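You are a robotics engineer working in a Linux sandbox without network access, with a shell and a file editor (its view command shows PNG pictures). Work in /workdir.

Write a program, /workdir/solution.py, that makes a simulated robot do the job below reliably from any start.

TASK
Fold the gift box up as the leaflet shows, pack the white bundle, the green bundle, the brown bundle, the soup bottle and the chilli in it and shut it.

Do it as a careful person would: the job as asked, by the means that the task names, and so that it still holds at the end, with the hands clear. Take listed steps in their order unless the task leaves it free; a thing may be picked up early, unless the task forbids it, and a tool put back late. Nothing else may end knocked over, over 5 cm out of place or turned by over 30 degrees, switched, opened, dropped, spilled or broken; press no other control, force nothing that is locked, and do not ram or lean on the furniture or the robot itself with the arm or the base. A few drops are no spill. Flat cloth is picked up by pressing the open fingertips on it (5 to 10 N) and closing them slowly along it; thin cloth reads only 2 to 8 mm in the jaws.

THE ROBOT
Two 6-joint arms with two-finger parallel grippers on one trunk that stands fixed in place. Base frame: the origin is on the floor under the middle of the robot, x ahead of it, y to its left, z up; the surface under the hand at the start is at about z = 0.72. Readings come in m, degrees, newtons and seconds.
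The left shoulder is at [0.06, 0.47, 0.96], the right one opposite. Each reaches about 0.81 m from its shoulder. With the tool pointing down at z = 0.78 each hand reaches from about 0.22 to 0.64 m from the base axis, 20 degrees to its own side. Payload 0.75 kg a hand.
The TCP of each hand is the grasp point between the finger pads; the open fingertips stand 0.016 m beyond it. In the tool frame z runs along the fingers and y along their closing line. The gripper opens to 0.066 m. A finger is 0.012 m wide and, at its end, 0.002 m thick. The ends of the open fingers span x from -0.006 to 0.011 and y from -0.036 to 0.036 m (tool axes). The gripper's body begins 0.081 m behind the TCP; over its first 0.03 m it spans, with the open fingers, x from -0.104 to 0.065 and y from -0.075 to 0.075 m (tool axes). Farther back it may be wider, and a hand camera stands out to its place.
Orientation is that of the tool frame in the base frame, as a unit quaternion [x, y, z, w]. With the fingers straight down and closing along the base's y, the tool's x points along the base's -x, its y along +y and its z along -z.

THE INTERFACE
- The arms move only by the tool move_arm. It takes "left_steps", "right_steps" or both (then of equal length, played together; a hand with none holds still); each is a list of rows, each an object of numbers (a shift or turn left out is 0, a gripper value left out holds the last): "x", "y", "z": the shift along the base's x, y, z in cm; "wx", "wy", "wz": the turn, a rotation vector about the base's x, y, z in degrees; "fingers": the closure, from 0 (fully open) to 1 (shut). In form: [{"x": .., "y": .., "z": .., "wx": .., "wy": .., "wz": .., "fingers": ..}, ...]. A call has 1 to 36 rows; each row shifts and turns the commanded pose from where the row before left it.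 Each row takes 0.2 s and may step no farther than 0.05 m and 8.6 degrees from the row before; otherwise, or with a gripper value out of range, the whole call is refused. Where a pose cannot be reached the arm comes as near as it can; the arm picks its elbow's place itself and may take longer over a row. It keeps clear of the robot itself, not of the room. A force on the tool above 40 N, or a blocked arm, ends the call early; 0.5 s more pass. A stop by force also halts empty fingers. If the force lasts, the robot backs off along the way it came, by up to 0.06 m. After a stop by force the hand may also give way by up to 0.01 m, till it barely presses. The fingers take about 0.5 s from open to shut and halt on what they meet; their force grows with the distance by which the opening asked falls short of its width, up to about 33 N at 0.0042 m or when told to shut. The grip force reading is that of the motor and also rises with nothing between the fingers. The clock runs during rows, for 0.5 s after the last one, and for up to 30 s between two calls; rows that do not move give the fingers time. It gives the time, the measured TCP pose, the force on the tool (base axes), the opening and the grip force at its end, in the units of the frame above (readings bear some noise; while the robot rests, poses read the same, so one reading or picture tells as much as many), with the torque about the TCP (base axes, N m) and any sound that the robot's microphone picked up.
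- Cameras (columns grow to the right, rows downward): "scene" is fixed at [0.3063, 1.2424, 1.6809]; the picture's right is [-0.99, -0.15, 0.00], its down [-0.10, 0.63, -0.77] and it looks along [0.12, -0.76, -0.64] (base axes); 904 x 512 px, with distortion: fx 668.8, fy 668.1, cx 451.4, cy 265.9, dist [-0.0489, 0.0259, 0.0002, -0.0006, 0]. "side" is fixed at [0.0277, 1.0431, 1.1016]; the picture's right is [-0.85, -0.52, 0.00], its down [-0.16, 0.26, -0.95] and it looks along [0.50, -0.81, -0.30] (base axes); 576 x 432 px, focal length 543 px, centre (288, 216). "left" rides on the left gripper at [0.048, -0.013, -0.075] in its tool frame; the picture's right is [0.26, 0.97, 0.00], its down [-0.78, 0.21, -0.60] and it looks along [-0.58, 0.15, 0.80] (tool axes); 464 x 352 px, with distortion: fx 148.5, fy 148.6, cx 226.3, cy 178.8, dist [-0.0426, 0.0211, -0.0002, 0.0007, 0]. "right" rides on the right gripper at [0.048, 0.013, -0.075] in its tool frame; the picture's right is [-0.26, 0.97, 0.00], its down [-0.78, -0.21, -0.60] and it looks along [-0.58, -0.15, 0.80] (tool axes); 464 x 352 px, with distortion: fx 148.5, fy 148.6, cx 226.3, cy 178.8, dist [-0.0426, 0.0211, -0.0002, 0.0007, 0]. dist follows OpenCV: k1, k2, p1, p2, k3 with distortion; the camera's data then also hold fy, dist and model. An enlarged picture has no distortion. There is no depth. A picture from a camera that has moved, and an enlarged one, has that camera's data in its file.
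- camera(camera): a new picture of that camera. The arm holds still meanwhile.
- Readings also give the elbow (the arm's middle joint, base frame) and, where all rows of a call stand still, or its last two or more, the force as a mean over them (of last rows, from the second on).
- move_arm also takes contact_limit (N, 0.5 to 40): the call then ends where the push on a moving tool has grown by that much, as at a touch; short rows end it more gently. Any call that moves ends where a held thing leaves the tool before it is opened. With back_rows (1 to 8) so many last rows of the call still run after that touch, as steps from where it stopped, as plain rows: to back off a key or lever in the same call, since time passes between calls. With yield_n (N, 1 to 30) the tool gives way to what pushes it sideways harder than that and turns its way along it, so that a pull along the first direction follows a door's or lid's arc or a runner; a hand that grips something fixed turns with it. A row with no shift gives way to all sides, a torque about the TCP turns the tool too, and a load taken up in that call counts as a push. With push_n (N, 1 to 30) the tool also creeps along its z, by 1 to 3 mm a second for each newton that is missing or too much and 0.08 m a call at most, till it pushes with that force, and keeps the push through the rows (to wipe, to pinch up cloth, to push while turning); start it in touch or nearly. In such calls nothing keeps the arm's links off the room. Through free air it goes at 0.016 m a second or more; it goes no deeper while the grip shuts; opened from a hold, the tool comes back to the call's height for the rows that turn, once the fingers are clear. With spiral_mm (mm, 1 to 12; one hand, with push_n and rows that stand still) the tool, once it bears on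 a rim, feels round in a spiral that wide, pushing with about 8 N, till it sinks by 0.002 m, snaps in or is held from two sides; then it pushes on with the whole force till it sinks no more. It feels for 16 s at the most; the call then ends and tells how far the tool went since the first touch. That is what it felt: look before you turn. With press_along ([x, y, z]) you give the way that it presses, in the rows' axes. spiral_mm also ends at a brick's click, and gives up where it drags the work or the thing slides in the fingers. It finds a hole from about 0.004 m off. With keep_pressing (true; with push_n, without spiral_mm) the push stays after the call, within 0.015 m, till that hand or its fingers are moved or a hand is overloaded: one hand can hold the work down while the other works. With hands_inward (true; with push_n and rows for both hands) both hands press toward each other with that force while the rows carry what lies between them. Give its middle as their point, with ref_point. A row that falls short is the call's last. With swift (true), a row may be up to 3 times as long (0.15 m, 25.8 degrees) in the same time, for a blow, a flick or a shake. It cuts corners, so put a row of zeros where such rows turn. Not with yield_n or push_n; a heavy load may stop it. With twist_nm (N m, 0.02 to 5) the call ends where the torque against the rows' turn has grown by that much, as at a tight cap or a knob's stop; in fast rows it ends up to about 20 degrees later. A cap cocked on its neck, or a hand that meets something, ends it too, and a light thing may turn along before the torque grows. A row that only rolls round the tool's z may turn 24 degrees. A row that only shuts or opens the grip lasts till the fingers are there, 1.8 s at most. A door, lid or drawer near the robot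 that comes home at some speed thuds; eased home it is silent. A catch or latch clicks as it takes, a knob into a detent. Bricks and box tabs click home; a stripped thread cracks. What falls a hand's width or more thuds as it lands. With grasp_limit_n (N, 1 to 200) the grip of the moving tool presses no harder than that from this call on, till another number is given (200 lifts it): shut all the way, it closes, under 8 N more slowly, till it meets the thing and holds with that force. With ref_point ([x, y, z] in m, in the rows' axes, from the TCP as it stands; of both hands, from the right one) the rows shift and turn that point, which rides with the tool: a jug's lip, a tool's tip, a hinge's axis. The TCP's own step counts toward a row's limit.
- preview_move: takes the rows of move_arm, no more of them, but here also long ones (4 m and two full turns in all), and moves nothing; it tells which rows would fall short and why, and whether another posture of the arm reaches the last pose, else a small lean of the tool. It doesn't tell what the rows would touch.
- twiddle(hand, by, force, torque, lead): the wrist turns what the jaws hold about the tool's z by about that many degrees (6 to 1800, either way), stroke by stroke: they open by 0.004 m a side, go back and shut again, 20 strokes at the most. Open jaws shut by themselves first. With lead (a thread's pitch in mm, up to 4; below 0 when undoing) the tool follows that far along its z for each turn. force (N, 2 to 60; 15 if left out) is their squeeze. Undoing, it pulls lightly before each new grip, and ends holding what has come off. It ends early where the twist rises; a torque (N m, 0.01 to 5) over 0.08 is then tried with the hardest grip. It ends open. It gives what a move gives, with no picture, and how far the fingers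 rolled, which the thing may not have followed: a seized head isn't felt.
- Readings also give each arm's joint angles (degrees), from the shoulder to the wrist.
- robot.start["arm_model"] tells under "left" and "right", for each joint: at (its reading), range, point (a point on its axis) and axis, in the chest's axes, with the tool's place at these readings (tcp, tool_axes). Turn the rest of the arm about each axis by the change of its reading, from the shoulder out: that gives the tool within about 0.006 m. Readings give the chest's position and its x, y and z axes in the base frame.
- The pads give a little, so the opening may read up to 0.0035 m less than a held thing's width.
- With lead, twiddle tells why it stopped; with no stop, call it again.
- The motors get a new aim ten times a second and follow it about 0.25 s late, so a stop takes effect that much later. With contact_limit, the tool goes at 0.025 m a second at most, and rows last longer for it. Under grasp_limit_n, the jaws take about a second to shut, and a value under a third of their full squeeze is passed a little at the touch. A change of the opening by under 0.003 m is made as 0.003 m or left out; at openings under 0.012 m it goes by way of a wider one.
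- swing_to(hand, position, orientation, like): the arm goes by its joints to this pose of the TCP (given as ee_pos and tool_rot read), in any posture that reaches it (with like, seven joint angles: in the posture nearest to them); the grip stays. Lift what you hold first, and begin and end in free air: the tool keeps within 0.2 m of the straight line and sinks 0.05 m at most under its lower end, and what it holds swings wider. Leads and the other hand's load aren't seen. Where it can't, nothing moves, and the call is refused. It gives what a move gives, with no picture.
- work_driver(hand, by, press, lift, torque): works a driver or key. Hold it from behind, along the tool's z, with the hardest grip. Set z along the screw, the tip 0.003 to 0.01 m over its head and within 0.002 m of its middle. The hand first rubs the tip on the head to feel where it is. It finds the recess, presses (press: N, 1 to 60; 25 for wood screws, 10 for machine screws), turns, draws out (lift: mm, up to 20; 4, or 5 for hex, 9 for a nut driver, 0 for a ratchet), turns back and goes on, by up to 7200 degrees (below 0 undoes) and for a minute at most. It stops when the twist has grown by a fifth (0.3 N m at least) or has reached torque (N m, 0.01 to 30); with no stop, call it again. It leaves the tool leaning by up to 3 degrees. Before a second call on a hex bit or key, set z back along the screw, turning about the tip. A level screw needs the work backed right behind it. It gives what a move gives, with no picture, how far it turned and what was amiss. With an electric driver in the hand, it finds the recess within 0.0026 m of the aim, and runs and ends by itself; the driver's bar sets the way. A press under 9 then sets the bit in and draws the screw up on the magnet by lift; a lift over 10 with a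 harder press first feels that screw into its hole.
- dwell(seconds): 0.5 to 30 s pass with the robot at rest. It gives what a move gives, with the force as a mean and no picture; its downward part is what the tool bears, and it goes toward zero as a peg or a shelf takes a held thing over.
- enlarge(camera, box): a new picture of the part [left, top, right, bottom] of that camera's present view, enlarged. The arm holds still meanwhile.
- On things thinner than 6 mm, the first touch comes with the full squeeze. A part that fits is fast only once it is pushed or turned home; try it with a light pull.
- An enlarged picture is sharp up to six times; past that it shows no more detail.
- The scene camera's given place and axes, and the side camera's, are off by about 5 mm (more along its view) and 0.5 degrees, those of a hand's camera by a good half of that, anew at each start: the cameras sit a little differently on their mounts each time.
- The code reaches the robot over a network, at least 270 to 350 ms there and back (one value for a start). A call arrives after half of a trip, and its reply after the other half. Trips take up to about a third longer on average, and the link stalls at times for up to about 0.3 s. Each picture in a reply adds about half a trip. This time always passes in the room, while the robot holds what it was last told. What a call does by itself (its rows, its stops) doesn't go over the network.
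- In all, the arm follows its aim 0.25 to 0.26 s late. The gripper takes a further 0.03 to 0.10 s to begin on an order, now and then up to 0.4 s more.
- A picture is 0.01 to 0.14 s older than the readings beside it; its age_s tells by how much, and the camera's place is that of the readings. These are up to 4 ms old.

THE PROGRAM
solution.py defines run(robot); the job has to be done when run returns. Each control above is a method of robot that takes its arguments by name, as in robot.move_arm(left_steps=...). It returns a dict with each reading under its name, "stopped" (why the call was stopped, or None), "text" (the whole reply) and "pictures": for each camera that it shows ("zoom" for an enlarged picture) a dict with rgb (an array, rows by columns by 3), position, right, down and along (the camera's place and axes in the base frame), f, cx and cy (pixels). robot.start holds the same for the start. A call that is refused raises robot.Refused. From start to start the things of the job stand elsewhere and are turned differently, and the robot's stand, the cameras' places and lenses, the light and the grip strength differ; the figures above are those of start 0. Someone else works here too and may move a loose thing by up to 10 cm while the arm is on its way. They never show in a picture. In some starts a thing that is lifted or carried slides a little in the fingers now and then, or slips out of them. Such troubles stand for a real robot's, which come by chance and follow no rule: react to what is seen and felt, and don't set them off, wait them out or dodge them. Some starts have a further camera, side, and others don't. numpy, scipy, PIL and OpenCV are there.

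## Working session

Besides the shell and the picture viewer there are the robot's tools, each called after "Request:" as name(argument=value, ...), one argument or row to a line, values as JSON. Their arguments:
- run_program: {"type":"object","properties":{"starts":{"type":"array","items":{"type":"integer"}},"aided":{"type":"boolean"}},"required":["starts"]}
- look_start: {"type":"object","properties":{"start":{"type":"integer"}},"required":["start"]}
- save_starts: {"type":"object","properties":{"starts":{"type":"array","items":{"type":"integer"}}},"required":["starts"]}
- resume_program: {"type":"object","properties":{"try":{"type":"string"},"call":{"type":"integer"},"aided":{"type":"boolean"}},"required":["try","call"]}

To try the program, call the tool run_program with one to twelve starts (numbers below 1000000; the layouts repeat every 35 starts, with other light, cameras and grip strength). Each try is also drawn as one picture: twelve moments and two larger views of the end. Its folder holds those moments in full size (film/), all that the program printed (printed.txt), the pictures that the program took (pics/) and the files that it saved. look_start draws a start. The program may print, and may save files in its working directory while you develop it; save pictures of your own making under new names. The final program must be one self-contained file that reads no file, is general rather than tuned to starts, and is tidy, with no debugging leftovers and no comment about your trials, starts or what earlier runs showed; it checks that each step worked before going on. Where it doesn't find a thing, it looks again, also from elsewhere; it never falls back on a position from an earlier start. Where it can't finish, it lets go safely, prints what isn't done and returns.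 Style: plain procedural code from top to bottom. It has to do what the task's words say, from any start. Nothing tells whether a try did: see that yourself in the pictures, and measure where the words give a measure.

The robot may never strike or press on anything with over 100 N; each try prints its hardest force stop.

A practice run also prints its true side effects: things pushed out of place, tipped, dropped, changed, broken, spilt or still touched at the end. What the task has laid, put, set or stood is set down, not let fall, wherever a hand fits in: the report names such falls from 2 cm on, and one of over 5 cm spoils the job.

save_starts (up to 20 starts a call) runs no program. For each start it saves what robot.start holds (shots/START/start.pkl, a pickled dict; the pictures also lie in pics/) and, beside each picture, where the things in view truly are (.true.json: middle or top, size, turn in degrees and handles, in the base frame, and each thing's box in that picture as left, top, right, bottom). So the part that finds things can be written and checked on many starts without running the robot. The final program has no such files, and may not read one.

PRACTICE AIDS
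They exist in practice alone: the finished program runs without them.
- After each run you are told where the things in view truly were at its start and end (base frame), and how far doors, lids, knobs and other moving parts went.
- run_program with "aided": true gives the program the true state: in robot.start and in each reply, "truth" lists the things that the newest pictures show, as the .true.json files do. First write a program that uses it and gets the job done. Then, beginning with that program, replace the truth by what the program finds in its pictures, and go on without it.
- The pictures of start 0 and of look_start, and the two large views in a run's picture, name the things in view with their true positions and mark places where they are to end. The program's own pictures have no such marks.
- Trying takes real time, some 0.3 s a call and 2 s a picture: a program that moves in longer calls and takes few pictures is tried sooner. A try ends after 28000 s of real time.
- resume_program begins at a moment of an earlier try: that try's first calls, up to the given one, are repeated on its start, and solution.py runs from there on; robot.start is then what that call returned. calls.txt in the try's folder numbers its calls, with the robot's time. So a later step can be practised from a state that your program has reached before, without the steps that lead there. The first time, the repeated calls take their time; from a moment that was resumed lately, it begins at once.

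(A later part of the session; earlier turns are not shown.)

```bash
cd /workdir/src && cat b_box.py
```

```text
# ----------------------------------------------------------------------------------- the box's card

HALF_CARD = 1.5
POSE = ("x", "y", "yaw")


def cut_panels():
    """Each panel of the flat blank: its parent, a point and the axis of its crease, its outline."""
    def whole(half):
        return half + [(-u, v) for u, v in half[::-1]]

    def quarter(points, s, t=1):
        return [(s * u, t * v) for u, v in points][::s * t]

    panels = {
        "floor": (None, (0, 0), (1, 0), whole([(101.5, -81.5), (101.5, 81.5)])),
        "front": ("floor", (0, -81.5), (-1, 0), whole([(104, -134.7), (104, -88), (101.5, -81.5)])),
        "top": ("front", (0, -134.7), (-1, 0), whole([(99.3, -141.5), (99.3, -134.7)])),
        "inner": ("top", (0, -141.5), (-1, 0), whole([(38.5, -193.3), (40, -196.3), (72, -196.3),
                                                      (73.5, -193.3), (96.3, -193.3), (99.3, -141.5)])),
        "back": ("floor", (0, 81.5), (1, 0), whole([(101.6, 81.5), (101.6, 134.7)])),
        "lid": ("back", (0, 134.7), (1, 0), whole([(97, 134.7), (97, 287.8)])),
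        "flap": ("lid", (0, 287.8), (1, 0), whole([(92.5, 287.8), (80.7, 333)])),
    }
    side = [(101.5, -78.2), (155, -78.2), (155, 78.2), (101.5, 78.2)]
    ear = [(105.3, 78.2), (153.2, 78.2), (153.2, 119), (143, 138.7), (105.3, 138.7)]
    wing = [(97, 141), (106, 142.5), (114, 147.5), (123, 157), (133, 171.5), (142.5, 190),
            (142.5, 264), (97, 282.5)]
    for end, s in (("far", 1), ("near", -1)):
        panels[end + " side"] = ("floor", (s * 101.5, 0), (0, -s), quarter(side, s))
        panels[end + " back ear"] = (end + " side", (s * 102, 78.2), (1, 0), quarter(ear, s))
        panels[end + " front ear"] = (end + " side", (s * 102, -78.2), (-1, 0), quarter(ear, s, -1))
        panels[end + " wing"] = ("lid", (s * 97, 0), (0, -s), quarter(wing, s))
    return {name: dict(parent=parent, hinge=np.r_[hinge, 0.0], axis=np.r_[axis, 0.0], outline=np.array(outline))
            for name, (parent, hinge, axis, outline) in panels.items()}


def mark_rims(panels):
    """Points every 5 mm round each panel: the panel's number, the point and the way out of it."""
    rims = []
    for number, panel in enumerate(panels.values()):
        for a, b in zip(panel["outline"], np.roll(panel["outline"], -1, 0)):
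            count = int(length(b - a) / 5)
            du, dv = (b - a) / length(b - a)
            rims += [(number, *(a + (b - a) * (i + 0.5) / count), 0, dv, -du, 0) for i in range(count)]
    rims = np.array(rims)
    return rims[:, 0].astype(int), rims[:, 1:4], rims[:, 4:7]


PANELS = cut_panels()
RIM_PANEL, RIM_POINT, RIM_OUTWARD = mark_rims(PANELS)


def panel_frames(box):
    """The turn and shift that take each panel from the flat blank to the table frame."""
    frames = {"floor": (rz(box["yaw"]), np.array([box["x"], box["y"], HALF_CARD]))}
    for name, panel in list(PANELS.items())[1:]:
        R, shift = frames[panel["parent"]]
        fold = matrix(panel["axis"] * box.get(name, 0))
        frames[name] = (R @ fold, shift + R @ (panel["hinge"] - fold @ panel["hinge"]))
    return frames


def rims(box):
    """The rim points in the table frame, with their ways outward and their panels' normals."""
    R, shift = (np.array(part)[RIM_PANEL] for part in zip(*panel_frames(box).values()))
    return np.einsum("nij,nj->ni", R, RIM_POINT) + shift, np.einsum("nij,nj->ni", R, RIM_OUTWARD), R[:, :, 2]


# ----------------------------------------------------------------------------------------- pictures

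def note_mount(hand, picture):
    """Where the hand's camera is said to sit on the tool."""
    p, R, _ = forward(hand, joints(hand))
    place = np.array(picture["position"]) * 1000 - TABLE_HEIGHT * UP
    state[hand]["mount"] = R.T @ (place - p), R.T @ np.c_[picture["right"], picture["down"], picture["along"]]


def placed(view, errors):
    """The view with its camera where it truly was, given the errors of the arm and the mount."""
    hand, q = view["hand"], view["joints"]
    p, R, _ = forward(hand, q + misreading(hand, q, errors))
    offset, axes = state[hand]["mount"]
    return dict(view, place=p + R @ (offset + errors[10:13]), axes=R @ matrix(errors[13:16]) @ axes)


def take_view(hand):
    wait(0.5)
    picture = state["robot"].camera(camera=hand)["pictures"][hand]
    if "mount" not in state[hand]:
        note_mount(hand, picture)
    view = dict(hand=hand, joints=joints(hand), rgb=np.asarray(picture["rgb"]),
                focus=np.array([picture["f"], picture.get("fy", picture["f"])]),
                centre=np.array([picture["cx"], picture["cy"]]), dist=picture.get("dist", np.zeros(5)))
    return placed(view, state[hand]["errors"])


def project(view, points):
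    """The pixels of points in the table frame; what is far out of sight lands outside the picture."""
    rays = (points - view["place"]) @ view["axes"]
    depth = np.maximum(rays[..., 2], length(rays[..., :2]) / 2.4)
    x, y = rays[..., 0] / depth, rays[..., 1] / depth
    k1, k2, p1, p2, k3 = view["dist"]
    r = x * x + y * y
    gain = 1 + r * (k1 + r * (k2 + r * k3))
    bent = [x * gain + 2 * p1 * x * y + p2 * (r + 2 * x * x), y * gain + p1 * (r + 2 * y * y) + 2 * p2 * x * y]
    return np.stack(bent, -1) * view["focus"] + view["centre"]


def sample(image, pixels):
    pixels = np.asarray(pixels, np.float32) - 0.5
    return cv2.remap(image, pixels[..., 0], pixels[..., 1], cv2.INTER_LINEAR)


def yellowness(view):
    """Card is yellower than the table, which may be glaring white. Also gives where it is light enough to tell."""
    rgb = cv2.GaussianBlur(view["rgb"].astype(np.float32), (0, 0), 0.7)
    light = rgb.mean(2)
    usable = cv2.medianBlur(light, 5) > 0.4 * np.percentile(light, 85)
    yellow = np.log((rgb[..., 0] + 0.5 * rgb[..., 1] + 10) / (1.5 * rgb[..., 2] + 10))
    yellow -= 0.15 * np.clip((rgb[..., 2] - 232) / 20, 0, 1)
    return yellow, cv2.erode(usable.astype(np.float32), np.ones((3, 3)))


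def cover(box, shape, to_pixels):
    """The pixels that the card covers."""
    mask = np.zeros(shape, np.uint8)
    pixels = np.round((to_pixels(rims(box)[0]) - 0.5) * 16).astype(np.int32)
    for number in range(len(PANELS)):
        cv2.fillPoly(mask, [pixels[RIM_PANEL == number]], 1, shift=4)
    return cv2.morphologyEx(mask, cv2.MORPH_CLOSE, np.ones((3, 3))).astype(np.float32)


def fit_outline(model, spread, reaches):
    """Fit the card's outline to a picture. model(x) gives the view and the box for the unknowns x.

    spread is how far each unknown may be off and reaches how many pixels each round searches.
    Gives x, its information matrix, how many points met an edge and their share of those in sight.
    """
    x = np.zeros(len(spread))
    prior = np.diag(1 / np.array(spread, float) ** 2)
    yellow, usable = yellowness(model(x)[0])
    for reach in reaches:
        view, box = model(x)
        points, outward, normal = rims(box)
        middle = project(view, points)
        along = project(view, points + 0.1 * np.cross(normal, outward)) - middle
        across = np.c_[along[:, 1], -along[:, 0]] / (length(along)[:, None] + 1e-9)
        across *= np.sign(((project(view, points + 0.1 * outward) - middle) * across).sum(1))[:, None]
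        face = np.sign(((project(view, points + 0.1 * normal) - middle) * across).sum(1))[:, None]

        def edge(x):
            view, box = model(x)
            points, _, normal = rims(box)
            return project(view, points + HALF_CARD * face * normal)

        def lines(offsets):
            return pixels[:, None] + np.array(offsets)[:, None] * across[:, None]

        pixels = edge(x)
        covered = cover(box, yellow.shape, lambda points: project(view, points))
        in_sight = (sample(covered, lines([2, 4])).max(1) < 0.5) & (sample(usable, lines([-2, 2])).min(1) > 0.99)
        offsets = np.arange(-reach, reach + 0.1, 0.5)
        inner, outer = lines(offsets - 1.5), lines(offsets + 1.5)
        clear = in_sight[:, None] & (np.minimum(sample(usable, inner), sample(usable, outer)) > 0.99)
        strength = (np.clip(sample(yellow, inner) - sample(yellow, outer) - 0.04, 0, 0.2) * clear / 0.1) ** 2
        J = np.stack([((edge(x + 0.01 * e) - pixels) * across).sum(1) / 0.01 for e in np.eye(len(x))], 1)
        dx = np.zeros(len(x))
        for blur in np.geomspace(0.6 * reach, max(1.2, reach / 6), 12):
            pull = strength * np.exp(-0.5 * ((offsets - (J @ dx)[:, None]) / blur) ** 2)
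            total = pull.sum(1)
            weight = total / (total + 0.5) / max(1, blur / 3) ** 2
            information = J.T @ (J * weight[:, None]) + prior
            dx = np.linalg.solve(information, J.T @ (weight * (pull @ offsets) / (total + 1e-9)) - prior @ x)
        x = x + dx
    met = np.count_nonzero(total > 0.2)
    return x, information, met, met / max(1, in_sight.sum())


def table_grid(low, high, step, height=0):
    """Points over the table; x goes along the columns and y along the rows."""
    x, y = np.meshgrid(np.arange(low[0], high[0], step), np.arange(low[1], high[1], step))
    return np.stack([x, y, np.full(x.shape, height)], -1).astype(float)


def search_box(view, box):
    """The place and turn at which the box's outline matches the view best, anywhere within reach."""
    step, half = 4, 110
    grid = table_grid((100, -400), (750, 800), step)
    pixels = project(view, grid)
    yellow, usable = (sample(image, pixels) for image in yellowness(view))
    usable = (usable > 0.99).astype(np.float32)
    around = cv2.GaussianBlur(yellow * usable, (0, 0), 3) / (cv2.GaussianBlur(usable, (0, 0), 3) + 1e-6)
    contrast = np.clip(yellow - around, -0.03, 0.03) * usable

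    def cast_on_table(points):
        rays = points - view["place"]
        spots = view["place"] - rays * view["place"][2] / np.minimum(rays[:, 2:], -1)
        return (spots[:, :2] - [box["x"], box["y"]]) / step + half + 0.5

    found = []
    for yaw in range(-60, 61, 2):
        shape = cover(dict(box, yaw=yaw), (2 * half + 1,) * 2, cast_on_table)
        match = cv2.filter2D(contrast, -1, shape - cv2.GaussianBlur(shape, (0, 0), 3), borderType=cv2.BORDER_CONSTANT)
        found.append((match.max(), yaw, *grid[np.unravel_index(match.argmax(), match.shape)][:2]))
    _, yaw, x, y = max(found)
    return dict(box, x=x, y=y, yaw=yaw)


def fit_box(view, box, reaches):
    """The box's pose and the angles of its folded panels as the view shows them, or None."""
    names = [name for name in box if name in PANELS and name not in state["fixed"]]
    spread = dict(x=10, y=10, yaw=3, **{name: 5 for name in names})

    def model(x):
        return view, dict(box, **{name: box[name] + change for name, change in zip(spread, x)})

    x, _, count, share = fit_outline(model, list(spread.values()), reaches)
    return model(x)[1] if count > 30 and share > 0.75 else None


def find_box(view):
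    return fit_box(view, search_box(view, state["box"]), (8, 5, 3))


def see_box(hand):
    """Measure the box from where the hand is, else from higher up. Gives the view from where it is."""
    view = take_view(hand)
    box = fit_box(view, state["box"], (12, 5, 3)) or find_box(view)
    if box is None:
        p, R = tip_pose(hand, state[hand]["goal"])
        rise(hand, 150)
        for spot in ((420, 0), (380, 100), (350, -50)):
            swing(hand, over((spot[0], spot[1] - 110 * HANDS[hand], 280), pointing(0)))
            box = find_box(take_view(hand))
            if box:
                break
        require(box, "the box can't be seen")
        swing(hand, over((p[0], p[1], max(p[2], 150)), R))
    state["box"] = box
    return view


def hover(hand, point, R, width=None, y=0):
    """Go to a point above the box and look, until the box is found to have stayed where it was."""
    for _ in range(4):
        aim = at(point, R, width, y)
        swing(hand, aim)
        see_box(hand)
        if length(at(point, R, width, y)["p"] - aim["p"]) < 8:
            return
    raise Trouble("the box does not stay in one place")


# -------------------------------------------------------------------------------------- calibration

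# How far the errors of an arm may go: joint offsets, flex, the camera's shift and the camera's turn.
ERROR_SPREAD = np.array([1, 1, 1, 3, 3, 4, 2, 2, 4, 4, 3, 3, 3, 0.3, 0.3, 0.3])

# Where the hands look from (x, y, z, heading, leans): first from high up, then as they will work.
FAR_STANDS = {
    "left": [(340, 250, 260, 0, 0, 0), (400, 180, 200, -90, 0, 15), (340, 330, 180, -140, 0, -10),
             (400, 300, 160, -30, -20, 0), (330, 200, 170, 20, 15, 20), (400, 230, 200, 80, -10, -15)],
    "right": [(330, 0, 250, 0, 0, -25), (400, -10, 200, -35, -15, -30), (320, 40, 150, 30, 10, -30),
              (400, 40, 220, 90, -10, -35), (330, 30, 260, 130, 0, -25), (330, 30, 150, 165, 0, -10)],
}
NEAR_STANDS = {
    "left": [(490, 180, 120, -150, 0, 0), (490, 130, 90, -90, 0, 0), (300, 80, 110, -90, 0, 0),
             (350, 150, 120, -45, 20, -15), (400, 230, 110, 0, 0, 0), (400, 200, 110, 0, 0, 40),
             (400, 0, 100, 0, 0, 30), (450, 60, 140, 0, -25, 0), (330, -50, 120, 80, -20, 12),
             (380, 30, 110, 90, 0, 28), (300, 120, 120, 90, 0, 10), (470, 130, 120, 90, 0, 10)],
    "right": [(330, -20, 110, 150, 0, 0), (400, -40, 130, 90, 0, -10), (460, -80, 110, 90, 0, 0),
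              (310, -50, 140, 45, 20, 0), (450, 0, 130, 20, -25, -10), (400, 20, 150, 0, 0, -25),
              (440, -90, 100, 0, 0, -40), (380, -90, 110, 0, 0, 0), (330, -80, 130, -40, 0, 15),
              (300, -60, 110, -90, 0, 0), (410, 0, 110, -90, 0, -30), (400, -40, 140, -80, -20, 0)],
}


def sight_blank(view):
    """Measure the hand camera's pose against the flat blank, or None if it can't be made out."""
    fits = []
    for box in (state["box"], search_box(view, state["box"])):
        def model(x):
            return dict(view, place=view["place"] + x[:3], axes=matrix(x[3:]) @ view["axes"]), box

        x, information, count, share = fit_outline(model, [15] * 3 + [4] * 3, (16, 8, 4, 3))
        if count > 50 and share > 0.6:
            scatter = 0.5 * np.linalg.inv(information) + np.diag([0.4] * 3 + [0.12] * 3) ** 2
            weight = np.linalg.cholesky(np.linalg.inv(scatter)).T
            fits.append(dict(model(x)[0], rgb=None, box=box, weight=weight, count=count))
    return max(fits, key=lambda fit: fit["count"], default=None)


def misfit(sight, errors, pose):
    """How far a sight is from what the arm's errors and the blank's pose (x, y, yaw) make of it."""
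    box, view = sight["box"], placed(sight, errors)
    turn = rz(box["yaw"] - pose[2])
    place = turn @ (view["place"] - [pose[0], pose[1], 0]) + [box["x"], box["y"], 0]
    return np.r_[sight["place"] - place, turn_of(sight["axes"] @ (turn @ view["axes"]).T)]


def fingertip_pixels(view, errors):
    """Where the front corners of the open fingertips should show in the hand's own picture."""
    offset, axes = state[view["hand"]]["mount"]
    mounted = dict(view, place=offset + errors[10:13], axes=matrix(errors[13:16]) @ axes)
    return project(mounted, np.array([(9.3, -OPEN / 2, 14.7), (9.3, OPEN / 2, 14.7)]))


def find_fingertips(views):
    """Where those corners do show: the fingers are what stays dark in all the views."""
    grey = np.percentile([view["rgb"].mean(2) for view in views], 80, axis=0).astype(np.float32)
    corners = []
    for inward, pixel in zip((1, -1), fingertip_pixels(views[0], np.zeros(16))):
        around = table_grid(pixel - 20, pixel + 20, 0.25)[..., :2]
        patch = sample(grey, around)
        dark = around[patch < (patch.min() + np.percentile(patch, 80)) / 2]
        corners.append(dark[(dark @ [inward, -1]).argmax()])
    return dict(views[0], rgb=None, corners=np.array(corners))


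def solve_errors(rounds):
    """Fit both arms' errors to rounds of sights, the blank lying still in each. Gives the misfit."""
    def unpack(z):
        return dict(zip(HANDS, z[:32].reshape(2, 16) * ERROR_SPREAD)), z[32:].reshape(-1, 3)

    def residuals(z):
        errors, poses = unpack(z)
        tips = [fingertip_pixels(state[hand]["tips"], errors[hand]) - state[hand]["tips"]["corners"] for hand in HANDS]
        seen = [sight["weight"] @ misfit(sight, errors[sight["hand"]], pose)
                for sights, pose in zip(rounds, poses) for sight in sights]
        return np.r_[z[:32], np.ravel(tips) / 0.7, np.ravel(seen)]

    guess = [state[hand]["errors"] / ERROR_SPREAD for hand in HANDS]
    guess += [[sights[-1]["box"][key] for key in POSE] for sights in rounds]
    result = least_squares(residuals, np.concatenate(guess), max_nfev=4)
    result = least_squares(residuals, result.x, loss="soft_l1", f_scale=2, max_nfev=8, ftol=1e-3)
    errors, poses = unpack(result.x)
    for hand in HANDS:
        state[hand]["errors"] = errors[hand]
    state["box"] = dict(zip(POSE, poses[-1]))
    return np.percentile(np.abs(result.fun[-6 * len(rounds[-1]):]), 90)


def calibrate(stands):
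    """Look at the flat blank from many poses and learn the arms' errors."""
    for _ in range(3):
        sights = []
        for hand in HANDS:
            views = []
            for stand in stands[hand]:
                swing(hand, over(stand[:3], pointing(*stand[3:]), OPEN))
                views.append(take_view(hand))
            rest(hand)
            sights += filter(None, map(sight_blank, views))
            state[hand]["tips"] = find_fingertips(views)
        enough = all(sum(sight["hand"] == hand for sight in sights) >= len(stands[hand]) / 2 for hand in HANDS)
        if enough and solve_errors(state["rounds"] + [sights]) < 3:
            state["rounds"].append(sights)
            return
    raise Trouble("the flat box can't be made out")
```

```bash
cd /workdir/src && cat c_find.py d_carry.py
```

```text
# --------------------------------------------------------------------------------------- the things

def strip(first, last, inner, outer):
    """Points (as complex numbers) from first to last along a thing and from inner to outer on both sides."""
    along = first + (last - first) * (np.arange(61) + 0.5) / 61
    across = inner + (outer - inner) * (np.arange(61) * 0.382 % 1)
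    return np.r_[along + 1j * across, along - 1j * across]


def arc(first, last, inner, outer):
    """Points between two angles and two radii."""
    return (inner + (outer - inner) * (np.arange(122) * 0.382 % 1)) * 1j ** (np.linspace(first, last, 122) / 90)


def bundle(band, noodles, edge, v):
    looks = [(band, strip(-20, 20, 0, 12), 0.45), (band, strip(-20, 20, 12, 20), -1),
             (band, strip(20, 35, 0, 12), -0.5), (band, strip(-35, -20, 0, 12), -0.5),
             (noodles, strip(20, 85, 0, 12), 0.45), (noodles, strip(-85, -20, 0, 12), 0.45),
             (edge, strip(-85, 85, 0, 12), 0), (edge, strip(-85, 85, 12, 17), -1)]
    return dict(size=(170, 24), height=16, slot=(0, v), looks=looks)


# Each thing, in the order of packing: its length and width, the height at which it is seen, its place
# in the box, and its looks: a tone, points on it, and the least share of that tone (if below 0, the most).
THINGS = {
    "white bundle": bundle("red", "pale", "cream", -42),
    "green bundle": bundle("dark green", "green", "green", -13),
    "brown bundle": bundle("blue", "brown", "brown", 16),
    "soup bottle": dict(size=(94, 32), height=22, slot=(28, 51), looks=[
        ("red", strip(30, 47, 0, 9), 0.2), ("red", strip(30, 47, 9, 18), -0.3), ("dark", strip(16, 28, 0, 15), 0.25),
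        ("dark", strip(-45, 16, 12, 16), 0.3), ("pale", strip(-40, 14, 0, 12), 0.55),
        ("dark", strip(-47, -41, 0, 15), 0.15), ("dark", strip(-45, 28, 17, 22), -1)]),
    "chilli": dict(size=(36, 36), height=26, slot=(-53, 51), looks=[
        ("red", arc(0, 360, 14.5, 18), 0.14), ("pale", arc(0, 360, 7, 14), 0.65), ("red", arc(0, 360, 19, 24), -0.2),
        *[("pink", arc(first, first + 120, 14.5, 18), 0.17) for first in range(0, 360, 90)]]),
}
SURVEY_STANDS = [(480, -300, 210, -90, 0, -30), (520, -180, 210, -45, 21, -21), (360, -120, 210, -90, 0, -30),
                 (480, -480, 210, 0, 30, 0), (440, 0, 210, -90, 0, -30), (520, -300, 210, 45, 11, 11),
                 (380, -300, 190, 0, 25, 0), (520, -480, 210, 45, 21, 21), (440, -60, 170, 45, 0, 0)]
# What the open fingers leave of the right camera's picture, in focal lengths; the left one is its mirror.
PAST_THE_FINGERS = np.array([(-1.7, -1.3), (1.7, -1.3), (1.7, -0.37), (0.3, -0.35), (0.3, -0.2), (0.95, 1.2),
                             (-0.48, 1.2), (-0.27, -0.16), (-0.38, -0.2), (-0.92, 0.22), (-1.7, 0.39)])


def tones(view):
    """How much each pixel has of each tone, from 0 to 1."""
    def ramp(value, none, full):
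        return np.clip((value - none) / (full - none), 0, 1).astype(np.float32)

    logs = np.log(cv2.GaussianBlur(view["rgb"].astype(np.float32), (0, 0), 0.5) + 10)
    table = cover(state["box"], logs.shape[:2], lambda points: project(view, points)) < 0.5
    table[len(table) // 2:] = False
    r, g, b = np.moveaxis(logs - np.percentile(logs[table], 70, axis=0), 2, 0)
    green, pale = ramp(np.minimum(g - r, g - b), 0.06, 0.16), ramp(b, -0.85, -0.5)
    clear = np.zeros(r.shape, np.float32)
    corners = PAST_THE_FINGERS * [HANDS[view["hand"]], 1] * view["focus"] + view["centre"]
    return {"red": ramp(r - g, 0.35, 0.75), "pink": ramp(r - g, 0.1, 0.45), "blue": ramp(b - g, 0.12, 0.35),
            "green": green, "dark green": green * ramp(r - b, 0.25, 0.05), "dark": ramp(r, -0.4, -1),
            "brown": ramp(r - b, 0.12, 0.3) * ramp(r - g, 0, 0.1) * ramp(b, -0.5, -0.8), "pale": pale,
            "cream": pale * ramp(r - b + 0.3 * r, -0.2, 0.2), "clear": cv2.fillPoly(clear, [corners.astype(np.int32)], 1)}


def match_thing(view, name, lifted=0):
    """The pose (x, y, yaw) at which the thing's looks match the view best, and each look's margin."""
    thing, low, step = THINGS[name], (190, -680), 1.5
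    long, wide = thing["size"]
    grid = table_grid(low, (800, 400), step, thing["height"] + lifted)
    pixels = project(view, grid)
    flat = {tone: sample(image, pixels) for tone, image in tones(view).items()}
    flat["clear"] *= length(grid - view["place"]) < 1.8 * (view["place"][2] - grid[..., 2])

    def share_of(image, points, poses):
        spots = poses[:, :1] + 1j * poses[:, 1:2] + points * 1j ** (poses[:, 2:] / 90)
        return sample(image * flat["clear"], (np.stack([spots.real, spots.imag], -1) - low) / step + 0.5).mean(1)

    def margins(poses, every=1):
        for tone, points, bound in thing["looks"]:
            share = share_of(flat[tone], points[::every], poses) / (share_of(1, points[::every], poses) + 0.01)
            yield (share if bound >= 0 else -share) - bound

    def best_of(poses, every=1):
        return poses[[sum(margin + 4 * np.minimum(margin, 0) for margin in margins(poses, every)).argmax()]]

    tone, points, _ = thing["looks"][0]
    blobs = cv2.GaussianBlur(flat[tone] * flat["clear"], (0, 0), 9)[::3, ::3]
    seeds = grid[::3, ::3].reshape(-1, 3)[np.argsort(cv2.GaussianBlur(blobs, (0, 0), 8) - blobs, axis=None)[:800]]
    pose = best_of(np.concatenate([seeds * [1, 1, 0] - points.mean().real * rz(yaw)[:, 0] + yaw * UP
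                                   for yaw in range(0, 360, 10 if long > wide else 360)]), 7)
    for reach in (4, 3, 2, 2, 1, 1, 0.5):
        pose = best_of(pose + np.array(list(itertools.product((0, -reach, reach), repeat=3))) * [1, 1, long > wide])
    in_sight = share_of(1, strip(-long / 2, long / 2, 0, wide / 2), pose)
    return pose[0], np.concatenate([*margins(pose), 2 * (in_sight - 0.85)])


def survey(names, first=0):
    """Find the things from high up, looking from further places while one of them is in doubt."""
    best = dict.fromkeys(names, -np.inf)
    for stand in np.roll(SURVEY_STANDS, -first, 0):
        doubtful = [name for name in names if best[name] < 0.04]
        if doubtful:
            swing("right", over(stand[:3], pointing(*stand[3:]), OPEN))
            view = take_view("right")
        for name in doubtful:
            pose, margins = match_thing(view, name)
            if margins.min() > best[name]:
                best[name], state["things"][name] = margins.min(), pose
    for name in names:
        require(best[name] > -0.12, f"the {name} can't be found")


GRASP_HEIGHT = 9
CARRY_HEIGHT = 85
LOOK_HEIGHT = 110


def tool_for(heading, pitch, roll=0):
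    """The tool across a thing that lies along heading, tipped along it by pitch and aside by roll."""
    return rz(heading) @ rx(roll) @ DOWN @ ry(pitch)


def lookout(spot, R):
    """The aim from which the hand's camera has a good view of a spot on the table."""
    return over(np.r_[spot[:2] + 0.45 * LOOK_HEIGHT * R[:2, 2] / R[2, 2], LOOK_HEIGHT], R, OPEN)


def strain(hand, spot, R):
    """How awkward it is to bring the tip down at a spot on the table; infinite if it can't be done."""
    points = np.array([(*spot, GRASP_HEIGHT), (*spot, LOOK_HEIGHT), lookout(spot, R)["p"]])
    angles = [solve(hand, point, R) for point in points]
    x, y, z = (HULL @ R.T + points[0]).T
    meets_robot = ((x < 195) & (z < 150)).any()
    if meets_robot or z.min() < 26 or any(q is None or q[4] < 15 or abs(q[5]) > 160 for q in angles):
        return np.inf
    if np.ptp(angles, axis=0)[3] > 70:
        return np.inf
    low = angles[0]
    near_leaflet = np.maximum(0, np.minimum(x - 560 - 0.4 * z, y + 100)).max()
    return near_leaflet / 3 + 4 * max(0, low[1] - 62) + max(0, 25 - low[4]) + abs(low[5]) / 30


def grasps(hand, name):
    """The ways (heading, pitch, roll) in which the hand can take the thing, the easiest first."""
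    x, y, yaw = state["things"][name]
    long, wide = THINGS[name]["size"]
    headings = (yaw, yaw + 180) if long > wide else range(0, 360, 30)
    rolls = (0, -8, 8, -16, 16) if long > wide else (0,)
    ways = itertools.product(headings, (0, -10, 10, -20, 20, -30, -38, -43), rolls)
    costs = {way: strain(hand, (x, y), tool_for(*way)) + abs(way[1]) + 3 * abs(way[2]) for way in ways}
    return sorted((way for way in costs if costs[way] < np.inf), key=costs.get)


def spine(name, pose):
    """Points along the middle of a thing that lies at (x, y, yaw)."""
    long, wide = THINGS[name]["size"]
    return np.array(pose[:2]) + np.outer(np.linspace(-0.5, 0.5, 9), rz(pose[2])[:2, 0]) * (long - wide)


def in_the_way(name, pose, margin=0):
    """Whether the thing lies where the blank or a low hand passes during the folding."""
    x, y = spine(name, pose).T
    return ((x < 590 + margin) & (y > -250 - margin) | (abs(x - 445) < 50 + margin) & (y > -375 - margin)).any()


def free_places(hand, name):
    """Places with room for the thing: out of the way for the right hand, in its reach for the left."""
    if hand == "right":
        places = itertools.product(range(-550, -250, 15), range(310, 550, 15), (0, 90, 45, -45))
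    else:
        places = itertools.product(range(-90, 0, 15), range(300, 470, 20), (0, -45, -90, 45))
    others = [spine(other, pose) for other, pose in state["things"].items() if other != name]
    others = np.concatenate(others + [rims(state["box"])[0][::3, :2]])
    for y, x, yaw in places:
        points = spine(name, (x, y, yaw))
        if hand == "right" and in_the_way(name, (x, y, yaw), 10) or points[:, 0].min() < 280:
            continue
        if length(points[:, None] - others).min() > 58:
            yield x, y, yaw


def slot(name):
    """The thing's place in the box. The round jar is set down with the fingers closing along u."""
    axes, origin = box_frame()
    long, wide = THINGS[name]["size"]
    x, y, _ = origin + axes @ [*THINGS[name]["slot"], 0]
    return x, y, state["box"]["yaw"] + (0 if long > wide else 90)


def level_route(start, end, pitch):
    """Aims that carry a thing level from one pose (x, y, heading) to another."""
    return [over((x, y, CARRY_HEIGHT), tool_for(heading, pitch)) for x, y, heading in np.linspace(start, end, 4)]


def plan_carry(hand, name, places):
    """A grasp of the thing and the first of the places (x, y, heading) it can be set down at, or None."""
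    x, y, _ = state["things"][name]
    places = list(places)
    for heading, pitch, roll in grasps(hand, name)[:12]:
        q = solve(hand, np.array([x, y, CARRY_HEIGHT]), tool_for(heading, pitch, roll))
        for *spot, yaw in places:
            turn = (yaw - heading + 90) % 180 - 90
            for goal in (heading + turn, heading + turn - np.copysign(180, turn)):
                if strain(hand, spot, tool_for(goal, pitch)) < 25:
                    route = level_route((x, y, heading), (*spot, goal), pitch)[2 if roll else 1:]
                    if straight_path(hand, q, np.zeros(6), 0, route, 40, 10):
                        return (heading, pitch, roll), (*spot, goal), route
    return None


def look_at_thing(hand, name, R):
    """Measure the thing from just above it. Tells whether it lies about where it was thought to."""
    make_room(hand)
    swing(hand, lookout(state["things"][name], R))
    pose, margins = match_thing(take_view(hand), name)
    moved = length(pose[:2] - state["things"][name][:2]) > 15
    if margins.min() < (0 if moved else -0.1):
        rise(hand, 150)
        make_room("right")
        state["searches"] += 1
        survey([name], state["searches"])
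        return False
    state["things"][name] = pose
    return not moved


def drag_nearer(name):
    """Hook the shut fingers over a thing that lies too far off to be taken, and pull it toward a shoulder."""
    ways = {hand: np.r_[state["things"][name][:2] - shoulder(hand)[:2], 0] for hand in HANDS}
    hand = min(HANDS, key=lambda hand: length(ways[hand]))
    out = ways[hand] / length(ways[hand])
    heading, pitch = np.degrees(np.arctan2(out[1], out[0])), -np.interp(length(ways[hand]), [510, 680], [0, 44])
    R = tool_for(heading, pitch)
    if look_at_thing(hand, name, R):
        points = [np.r_[state["things"][name][:2], 8] + past * out for past in range(25, 0, -2)]
        beyond = next((point for point in points if solve(hand, point + 2 * out, R) is not None), points[-1])
        move(hand, over(beyond + 60 * UP, R, 0), over(beyond + 30 * UP, R))
        work(hand, over(beyond, R, push=-UP), step=4)
        work(hand, over(beyond - 90 * out, tool_for(heading, 0.6 * pitch), push=-UP - out), step=8)
        press(hand, 0)
        rise(hand, LOOK_HEIGHT)
        state["things"][name] -= 80 * out


def take(hand, name, R, gap):
    """Close the fingers on the thing and lift it. Tells whether it is in the hand."""
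    x, y, _ = state["things"][name]
    wide = THINGS[name]["size"][1]
    height = max(GRASP_HEIGHT, 2 + (wide / 2 + gap) * abs(R[2, 1]))
    swing(hand, over((x, y, LOOK_HEIGHT), R, wide + 2 * gap))
    move(hand, over((x, y, 42), R))
    move(hand, over((x, y, height), R), step=10)
    grip(hand, 0, 12)
    if abs(opening(hand) - wide) > 7:
        grip(hand, opening(hand) + 2 * gap)
        rise(hand, LOOK_HEIGHT)
        return False
    rise(hand, CARRY_HEIGHT)
    return opening(hand) > 10


def set_down(hand, place, pitch, floor):
    x, y, heading = place
    R = tool_for(heading, pitch)
    move(hand, over((x, y, CARRY_HEIGHT), R), over((x, y, 45), R))
    if opening(hand) > 10:
        move(hand, over((x, y, floor + GRASP_HEIGHT), R), step=10)
        grip(hand, opening(hand) + 7)
    rise(hand, LOOK_HEIGHT)


def make_room(hand):
    """Rest the other arm, so that this one has the middle of the table."""
    other = "left" if hand == "right" else "right"
    if abs(tip_pose(other, state[other]["goal"])[0][1]) < 280:
        rest(other)


def is_packed(name, slack):
    x, y, yaw = state["things"][name]
    long, wide = THINGS[name]["size"]
    u, v = (in_box_frame(np.array([x, y, 0]))[:2] - THINGS[name]["slot"]) / slack
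    askew = abs((yaw - state["box"]["yaw"] + 90) % 180 - 90)
    return abs(u) < 6 and -14 < v < 7 and (long == wide or askew < 7 * slack)


def aim_into_box(name, heading):
    """Look at the box and at how the thing sits in the fingers. Gives the hand's place (x, y, heading)."""
    view = see_box("right")
    x, y, yaw = slot(name)
    pose, margins = match_thing(view, name, CARRY_HEIGHT - GRASP_HEIGHT)
    slid, aside, _ = (pose - tip_pose("right", view["joints"])[0]) @ rz(heading)
    if margins[0] > 0 and abs(aside) < 8 and 5 < abs(slid) < THINGS[name]["size"][0] / 2:
        x, y = (x, y) - slid * rz(heading)[:2, 0]
    return x, y, heading + (yaw - heading + 90) % 180 - 90


def bring(name, pack):
    """Put the thing into the box, or else out of the way within easy reach of the right hand."""
    for tries in range(12):
        if pack and tries and is_packed(name, 1 + tries / 12):
            return
        hand, plan = "right", plan_carry("right", name, [slot(name)]) if pack else None
        into_box = plan is not None
        for helper in ("right", "left"):
            if plan is None:
                hand, plan = helper, plan_carry(helper, name, free_places(helper, name))
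        if plan is None:
            drag_nearer(name)
            continue
        (heading, pitch, roll), place, route = plan
        yaw = state["things"][name][2]
        if not look_at_thing(hand, name, tool_for(heading, pitch, roll)):
            continue
        x, y, new_yaw = state["things"][name]
        turned = (new_yaw - yaw + 90) % 180 - 90
        R = tool_for(heading + turned, pitch, roll)
        cramped = pack and np.abs(in_box_frame(np.array([x, y, 0]))).max() < 85
        if abs(turned) > 8 or strain(hand, (x, y), R) == np.inf or not take(hand, name, R, 5 if cramped else 10):
            continue
        try:
            move(hand, *route, turn=8)
            if into_box:
                place = aim_into_box(name, place[2])
            set_down(hand, place, pitch, 2 * HALF_CARD if into_box else 0)
        except Trouble:
            rise(hand, CARRY_HEIGHT)
            swing(hand, over((x, y, CARRY_HEIGHT), R))
            set_down(hand, (x, y, heading + turned), pitch, 0)
            raise
        state["things"][name] = np.array(slot(name) if into_box else place, float)
        arrived = look_at_thing(hand, name, tool_for(place[2], pitch))
        if into_box:
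            see_box(hand)
        if arrived and not pack and hand == "right":
            return
    raise Trouble(f"the {name} can't be brought to its place")


def clear_table():
    """Move the things away from where the box is folded, the nearest to the right arm first."""
    for _ in range(4):
        make_room("right")
        survey(THINGS)
        distance = {name: length(pose[:2] - shoulder("right")[:2]) for name, pose in state["things"].items()}
        names = [name for name, pose in state["things"].items() if in_the_way(name, pose) or distance[name] > 575]
        for name in sorted(names, key=distance.get):
            bring(name, pack=False)
        if not names:
            return rest("right")
    raise Trouble("the table can't be cleared")
```

```bash
cd /workdir/src && cat shim.py x_full.py x_in.py dry.py marg.py x_rec.py off.py ed.py mk; cat ../dev/last ../dev/sum; ls /workdir; ls /workdir/runs 2>/dev/null | tail -20
```

```text
# ===== development shim (not part of the final program)
import pickle, traceback, sys, time
np.set_printoptions(suppress=True, linewidth=200, precision=1)
D = dict(n=0, truth={}, now={}, last=[], views=[], snaps={}, off=np.zeros(3), cheat=(), dry=False, t0=time.time())
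TRUE = {'front':'front wall','top':'wall top','inner':'inner wall','back':'back wall','flap':'lid flap','far wing':'right lid wing','near wing':'left lid wing'}
SHORT = {n:''.join(w[0] for w in n.split()).upper() if ' ' in n else n[:2].title() for n in PANELS}
def say(*a):
    with open('out.txt','a') as f: print(*a,file=f)
def true_box(T):
    if 'gift box' not in T: return {}
    c=np.array(T['gift box']['centre'])*1000; b=dict(x=c[0],y=c[1],yaw=T['gift box']['yaw'])
    for n in list(PANELS)[1:]:
        t=T.get('gift box '+TRUE.get(n,n.replace('far','right').replace('near','left')))
        if t: b[n]=t['now']
    if 'gift box lid' in T and 'back' not in b:
        p=(np.array(T['gift box lid']['pivot'])*1000-c)@rz(b['yaw']); a=np.degrees(np.arctan2(p[2],p[1]-81.5)); b['back']=a if a>2 else 0
    return b
def true_thing(n): t=D['truth'][n]; return np.array([t['centre'][0]*1000,t['centre'][1]*1000,t['yaw']*(n!='chilli')])
def snap(): D['snaps'][D['n']]=pickle.dumps(({k:v for k,v in state.items() if k!='robot'},{k:D[k] for k in('n','truth','off')}))
class Spy:
    def __init__(z,r): z.r=r; z.Refused=r.Refused; z.start=z.note(r.start,0)
    def note(z,r,k=1):
        D['n']+=k; r=dict(r)
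        if 'truth' in r: D['now']={t['name']:t for t in r.pop('truth')}; D['truth'].update(D['now'])
        if 'left_ee_pos' in r and k:
            x=[l[:170] for l in r['text'].split('\n') if not l.startswith(('t:','left_','right_','chest','left joints','right joints','truth')) and 'stops so far' not in l]
            if x and not r.get('pictures'): say(D['n'],'!',x)
        return r
    def __getattr__(z,n): return lambda **k:z.note(getattr(z.r,n)(**k))
def where():
    f=sys._getframe(2); c=[]
    while f and f.f_code.co_name!='run':
        if f.f_code.co_name not in('work','move','play','press','wrapped','hover','see_box','take_view'): c.append('%s:%d'%(f.f_code.co_name[:9],f.f_lineno-f.f_code.co_firstlineno))
        f=f.f_back
    return c[0] if c else ''
def changes():
    b=true_box(D['now']); a=['%s%d'%(SHORT[k],round(v)) for k,v in b.items() if k in SHORT and abs(v)>.7]
    if b: a.insert(0,'[%d,%d,%d,t%d]'%(b['x'],b['y'],b['yaw'],D['now']['gift box']['tilt']))
    new=[x for x in a if x not in D['last']]; key=lambda x:re.match(r'\D+',x.replace('-','')).group(); D['last']=[x for x in D['last'] if key(x) not in map(key,new)]+new
    return ' '.join(new)
def show(h):
    q=joints(h); p,R,J=forward(h,q); Jt=(J[:3]+np.cross(J[3:].T,R@TIP).T).T/STIFFNESS[:,None]
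    F=(state[h]['load'][:3]-np.linalg.lstsq(Jt,np.radians(q-state[h]['goal']),rcond=None)[0])@box_frame()[0]; p=finger(h); g=in_box_frame(tip_pose(h,state[h]['goal'])[0])
    say(D['n'],where(),('%s(%.0f %.0f %.1f) e(%.0f %.0f %.0f) f(%.0f %.0f %.0f) w%.1f'%(h[0].upper(),*p,*(p-g),*F,opening(h))).replace('-0 ','0 ').replace('-0)','0)'),changes())
def traced(f):
    def wrapped(h,*a,**k):
        try: return f(h,*a,**k)
        finally: show(h)
    return wrapped
work,grip=traced(work),traced(grip)
play0=play
def play(*a): play0(*a); snap()
take_view0=take_view
def take_view(h):
    v=take_view0(h); D['views'].append(dict(v,n=D['n'],tag=where(),prior=dict(state['box']),things=dict(state['things']),truth=dict(D['truth']),now=list(D['now']),width=opening(h),off=D['off'])); snap(); return v
fit_outline0=fit_outline
def fit_outline(*a): r=fit_outline0(*a); D['q']=r[2:]; return r
see_box0=see_box
def see_box(h):
    if D['dry']: return take_view(h)
    prior=dict(state['box'])
    view=see_box0(h)
    b,t=state['box'],true_box(D['now'])
    snap()
    if not t: return say(D['n'],where(),'see',h[0],'%d/%.2f'%D['q'],' '.join('%s%.0f'%(SHORT.get(k,k),v) for k,v in b.items() if k not in SHORT or abs(v-prior[k])>2)) or view
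    e=np.array([b[k]-t[k] for k in('x','y','yaw')])-D['off']; bad=[k for k in b if k in SHORT and k in t and k not in state['fixed'] and abs(b[k]-t[k])>3]
    say(D['n'],where(),'see',h[0],'%d/%.2f'%D['q'],e,' '.join('%s%.0f/%.0f'%(SHORT[k],b[k],t[k]) for k in bad))
    return view
match_thing0=match_thing
def match_thing(view,n,lifted=0):
    if D['dry']: return state['things'].get(n,true_thing(n)),np.ones(1)-lifted
    r,m=match_thing0(view,n,lifted); w=where()
    if n in D['now'] and (m.min()>0 or 'look' in w):
        e=r-true_thing(n)-D['off']; e[2]=(e[2]+90)%180-90; say(D['n'],w,'spot',n,e,'%.2f@%d'%(m.min(),m.argmin()))
    elif 'look' in w: say(D['n'],w,'spot',n,r,'%.2f@%d'%(m.min(),m.argmin()))
    return r,m
solve_errors0=solve_errors
def solve_errors(rounds):
    r=solve_errors0(rounds); t=true_box(D['truth']); b=state['box']
    if t: D['off']=np.array([b['x']-t['x'],b['y']-t['y'],0])
    say(D['n'],'cal %.1f'%r,[sum(s['hand']==h for s in rounds[-1]) for h in HANDS],np.array(list(b.values())),D['off'],*[state[h]['errors'][10:13] for h in HANDS]); return r
plan_carry0=plan_carry
def plan_carry(h,n,p):
    r=plan_carry0(h,n,p)
    if r: say(D['n'],'plan',h,n,state['things'][n].round(),np.round(r[0]),np.round(r[1]))
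    return r
def resume(run,n):
    a,b=pickle.loads(pickle.load(open(f'/workdir/runs/{run}/snaps.pkl','rb'))[n]); state.update(fixed={}); state.update(a); D.update(b)
def steps(first=0,last=99):
    for s in STEPS[first:last]:
        def logged():
            say('==',s.__name__,D['n'],'t%.0f'%state['reply']['t']); snap()
            try: s()
            except Exception as e:
                say('TROUBLE',D['n'],repr(e)[:200],' '.join('%s:%d'%(f.name,f.lineno) for f in traceback.extract_tb(e.__traceback__)[1:] if f.name not in('wrapped','require')),changes()); raise
        assert any(attempt(logged) for _ in range(D.get('tries',3)))


def run(robot):
    robot=Spy(robot)
    if 'left_ee_pos' in robot.start: begin(robot)
    state['robot']=robot
    try: main()
    except Exception as e:
        say('FAIL',D['n'],repr(e)[:300],' '.join('%s:%d'%(f.name,f.lineno) for f in traceback.extract_tb(e.__traceback__)[2:]),changes())
    else: say('DONE',D['n'],'t%.0f'%state['reply']['t'],{SHORT.get(k,k):round(v) for k,v in true_box(D['now']).items()})
    finally:
        if not D['dry']: pickle.dump(D['views'],open('views.pkl','wb')); pickle.dump(D['snaps'],open('snaps.pkl','wb'))
def main():
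    steps()
    for _ in range(4):
        b=true_box(D['now']); say('end',*['%s%.1f'%(k,b[k]) for k in('back','lid','flap') if k in b]); wait(30)
def main():
    resume('063_start10',725)
    shut_lid()
    for p,R in (((0,-150,150),pointing(90,0,-10)),((0,-200,90),pointing(90,0,-30)),((0,-60,200),pointing(90,0,10))):
        swing('right',at(p,R,OPEN)); take_view('right')
    rest('right'); wait(20)
import sys,pickle,json,os,numpy as np
os.chdir('/workdir/tmp')
for s in map(int,sys.argv[1:]):
    open('out.txt','w').close(); G={}; exec(compile(open('/workdir/solution.py').read(),'solution.py','exec'),G); S=G['state']
    class Dry:
        Refused=KeyError
        def __init__(z):
            z.start=pickle.load(open(f'/workdir/shots/{s}/start.pkl','rb')); z.pics=z.start.pop('pictures'); z.r=dict(z.start,text='t:',stopped=None)
            z.start['truth']=[t for c in z.pics for t in json.load(open(f'/workdir/shots/{s}/pics/000_{c}.true.json'))['things']]
        def move_arm(z,**k):
            for h in('left','right'):
                q=S[h]['goal']; z.r[h+'_ee_pos']=G['forward'](h,q)[0]/1000+[0,0,.72]; z.r[h+'_joint angles']=np.insert(q,2,0)
                for row in k.get(h+'_steps',[]):
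                    if 'fingers' in row:
                        w=66*(1-row['fingers']); f=sys._getframe()
                        while f and w==0:
                            n=f.f_code.co_name; w={'twist_ear':2,'lift_lid':2,'roll_inner_wall':10}.get(n,0) or (n=='pry' and f.f_locals['depth']+2) or (n=='take' and f.f_locals['wide']); f=f.f_back
                        z.r[h+'_gripper_width']=w/1000
                    assert np.linalg.norm([row.get(a,0) for a in 'xyz'])<5 and np.linalg.norm([row.get('w'+a,0) for a in 'xyz'])<8.6,row
            z.r['t']+=1+.2*max(len(k.get(h+'_steps',[])) for h in('left','right')); S['clicks']+=1
            return dict(z.r)
        def dwell(z,seconds): z.r['t']+=seconds; return dict(z.r)
        def camera(z,camera): return dict(pictures={camera:z.pics[camera]})
    def cal(stands):
        if not S['rounds']: S['rounds']=[0]; S['box']={k:v for k,v in G['true_box'](G['D']['truth']).items() if k in('x','y','yaw')}
        for h in stands:
            for st in stands[h]:
                if G['solve'](h,np.array(st[:3]),G['pointing'](*st[3:])) is None: print('bad stand',h,st)
            G['rest'](h)
    G['calibrate']=cal; G['lid_is_down0']=G['lid_is_down']; G['lid_is_down']=lambda:G['lid_is_down0']() or 1; G['D']['dry']=True; G['snap']=lambda:0; G['run'](Dry()); L=open('out.txt').read().split('\n')
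    if os.environ.get('P'): print('\n'.join(l for l in L if os.environ['P'] in l))
    print(s,L[-2][:250])
exec(open('/workdir/src/off.py').read()); fresh()
REC=pickle.load(open('/workdir/tmp/rec.pkl','rb')); G={}
a=np.radians(68.5+ELBOW_KINK)
def room(w):
    r=length(w[:2]); e=UPPER_ARM*np.array([np.sin(a),np.cos(a)])
    far=np.sqrt(603**2-w[2]**2)
    if w[2]<605*np.cos(a): far=min(far,e[0]+np.sqrt(FOREARM**2-(w[2]-e[1])**2))
    return far-r
for st,n,h,p,R0 in REC:
    A=rz(st[2]); P=A@p+[st[0],st[1],0]; R=A@R0; w=P-R@TIP-HAND*R[:,2]-shoulder(h); q=inverse(h,P-R@TIP,R); H=HULL@R.T+P
    G.setdefault((st,n,h),[]).append((room(w),q[4],175-abs(q[5]),126-q[4],H[H[:,2]<170,0].min(initial=999),-H[:,0].max(),H[:,2].min()))
    if len(sys.argv)>1 and sys.argv[1] in n and h[0]==sys.argv[2]: print(n,p.round(),q.round(),round(room(w)))
print('room q5 q6lim q5lim xmin xmax zmin')
for k,v in G.items():
    m=np.min(v,0); bad=m<[25,25,12,8,195,-590,25]
    if bad.any(): print(k[1],k[2][0],' '.join(('*%d' if b else '%d')%abs(x) for x,b in zip(m,bad)))
def main():
    global play0, slide, calibrate
    REC=[]; p0=play0
    def play0(hand,path,free):
        f=sys._getframe(1); names=[]
        while f.f_code.co_name!='main':
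            if f.f_code.co_name not in('play','move','work','wrapped','swing','steps','press'): names.append(f.f_code.co_name[:10]+(':'+SHORT[f.f_locals['name']] if f.f_locals.get('name') in SHORT else ''))
            f=f.f_back
        if 'rest' not in names:
            for q,_,w in path[-1:] if names[0]=='hover' else path:
                p,R=tip_pose(hand,q); REC.append((state['station'],' '.join(names[::-1]),hand,in_box_frame(p),box_frame()[0].T@R))
        p0(hand,path,free)
    def slide(st):
        state['station']=st; state['box'].update(zip(POSE,st)); A=box_frame()[0].T
        hold('left',(0,25),A@pointing(90,0,20),0); rise('left',120); hold('right',(0,-25),A@pointing(90,0,-np.interp(st[1],[50,145],[20,42])),0); rise('right',120); rest('right')
    state['rounds']=[0]
    try:
        for s in STEPS[2:]:
            if s not in(pack_things,clear_table): s()
    finally: pickle.dump(REC,open('rec.pkl','wb'))
import pickle,glob,json,time,sys,os
for f in sorted(glob.glob('/workdir/src/[a-e]_*.py')): exec(compile(open(f).read(),f,'exec'))
sys.path.insert(0,'/workdir/dev'); from mont import mont
np.set_printoptions(suppress=True,linewidth=200,precision=1)
def fresh():
    state.clear(); state.update(clicks=0,rounds=[],box=dict(x=380,y=220,yaw=0),things={},fixed={},**{h:dict(errors=np.zeros(16),width=OPEN) for h in HANDS})
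def draw(view,box,k=2,im=None,col=(0,0,255)):
    if im is None: im=cv2.resize(view['rgb'][...,::-1],None,fx=k,fy=k,interpolation=cv2.INTER_CUBIC)
    for q in project(view,rims(box)[0]): cv2.circle(im,tuple(map(int,(q*k-.5)*16)),8,col,-1,cv2.LINE_AA,4)
    return im
def load(run):
    fresh(); V=pickle.load(open(f'/workdir/runs/{run}/views.pkl','rb')); S=pickle.load(open(f'/workdir/runs/{run}/snaps.pkl','rb')); state.update(pickle.loads(S[max(S)])[0]); return V
exec(''.join(l for l in re.findall(r'(?ms)^(TRUE =.*?\n|SHORT =.*?\n|def true_box.*?return b\n)',open('/workdir/src/shim.py').read())))
import re
def sub(f,a,b,n=1):
    s=open(f).read(); assert s.count(a)>=1 and (n==0 or s.count(a)==n),(f,a,s.count(a)); open(f,'w').write(s.replace(a,b))
def func(f,name,text):
    s=open(f).read(); m=re.search(r'(?ms)^def %s\(.*?(?=^\S|\Z)'%name,s); assert m,name
    open(f,'w').write(s[:m.start()]+(text.strip('\n')+'\n\n\n' if text else '')+s[m.end():])
A,B,C,D,E='a_arms.py b_box.py c_find.py d_carry.py e_fold.py'.split()
#!/bin/bash
cd /workdir/src; cat [a-e]_*.py ${1:+shim.py} "$@" > ../solution.py; python3 -m py_compile ../solution.py; date
#!/bin/bash
# last [cols width]: the newest run's log and a montage of its zooms
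d=$(ls -d /workdir/runs/* | tail -1); echo $d; cut -c1-200 $d/out.txt | tail -${N:-80}; tail -5 $d/printed.txt
ls $d/pics/*_zoom.png >/dev/null 2>&1 && python3 /workdir/dev/mont.py ${1:-3} ${2:-480} g=0.8 $d/pics/*_zoom.png
#!/bin/bash
# summary of the newest batch
n=${1:-$(ls /workdir/runs | tail -1 | cut -c1-3)}
for d in /workdir/runs/${n}_*; do echo "# $(basename $d)"; grep -E "TROUBLE|FAIL|DONE|^end| ! " $d/out.txt | grep -v "held thing left" | cut -c1-${W:-190}; done; date
__pycache__
dev
pics
runs
shots
solution.py
src
start0
tmp
056_start1
057_start1
058_start1
059_start0
059_start11
059_start16
059_start18
059_start2
059_start9
060_start2
061_start10
062_start10
063_start10
064_start10
065_start0
065_start2
065_start4
065_start5
065_start7
065_start8
```

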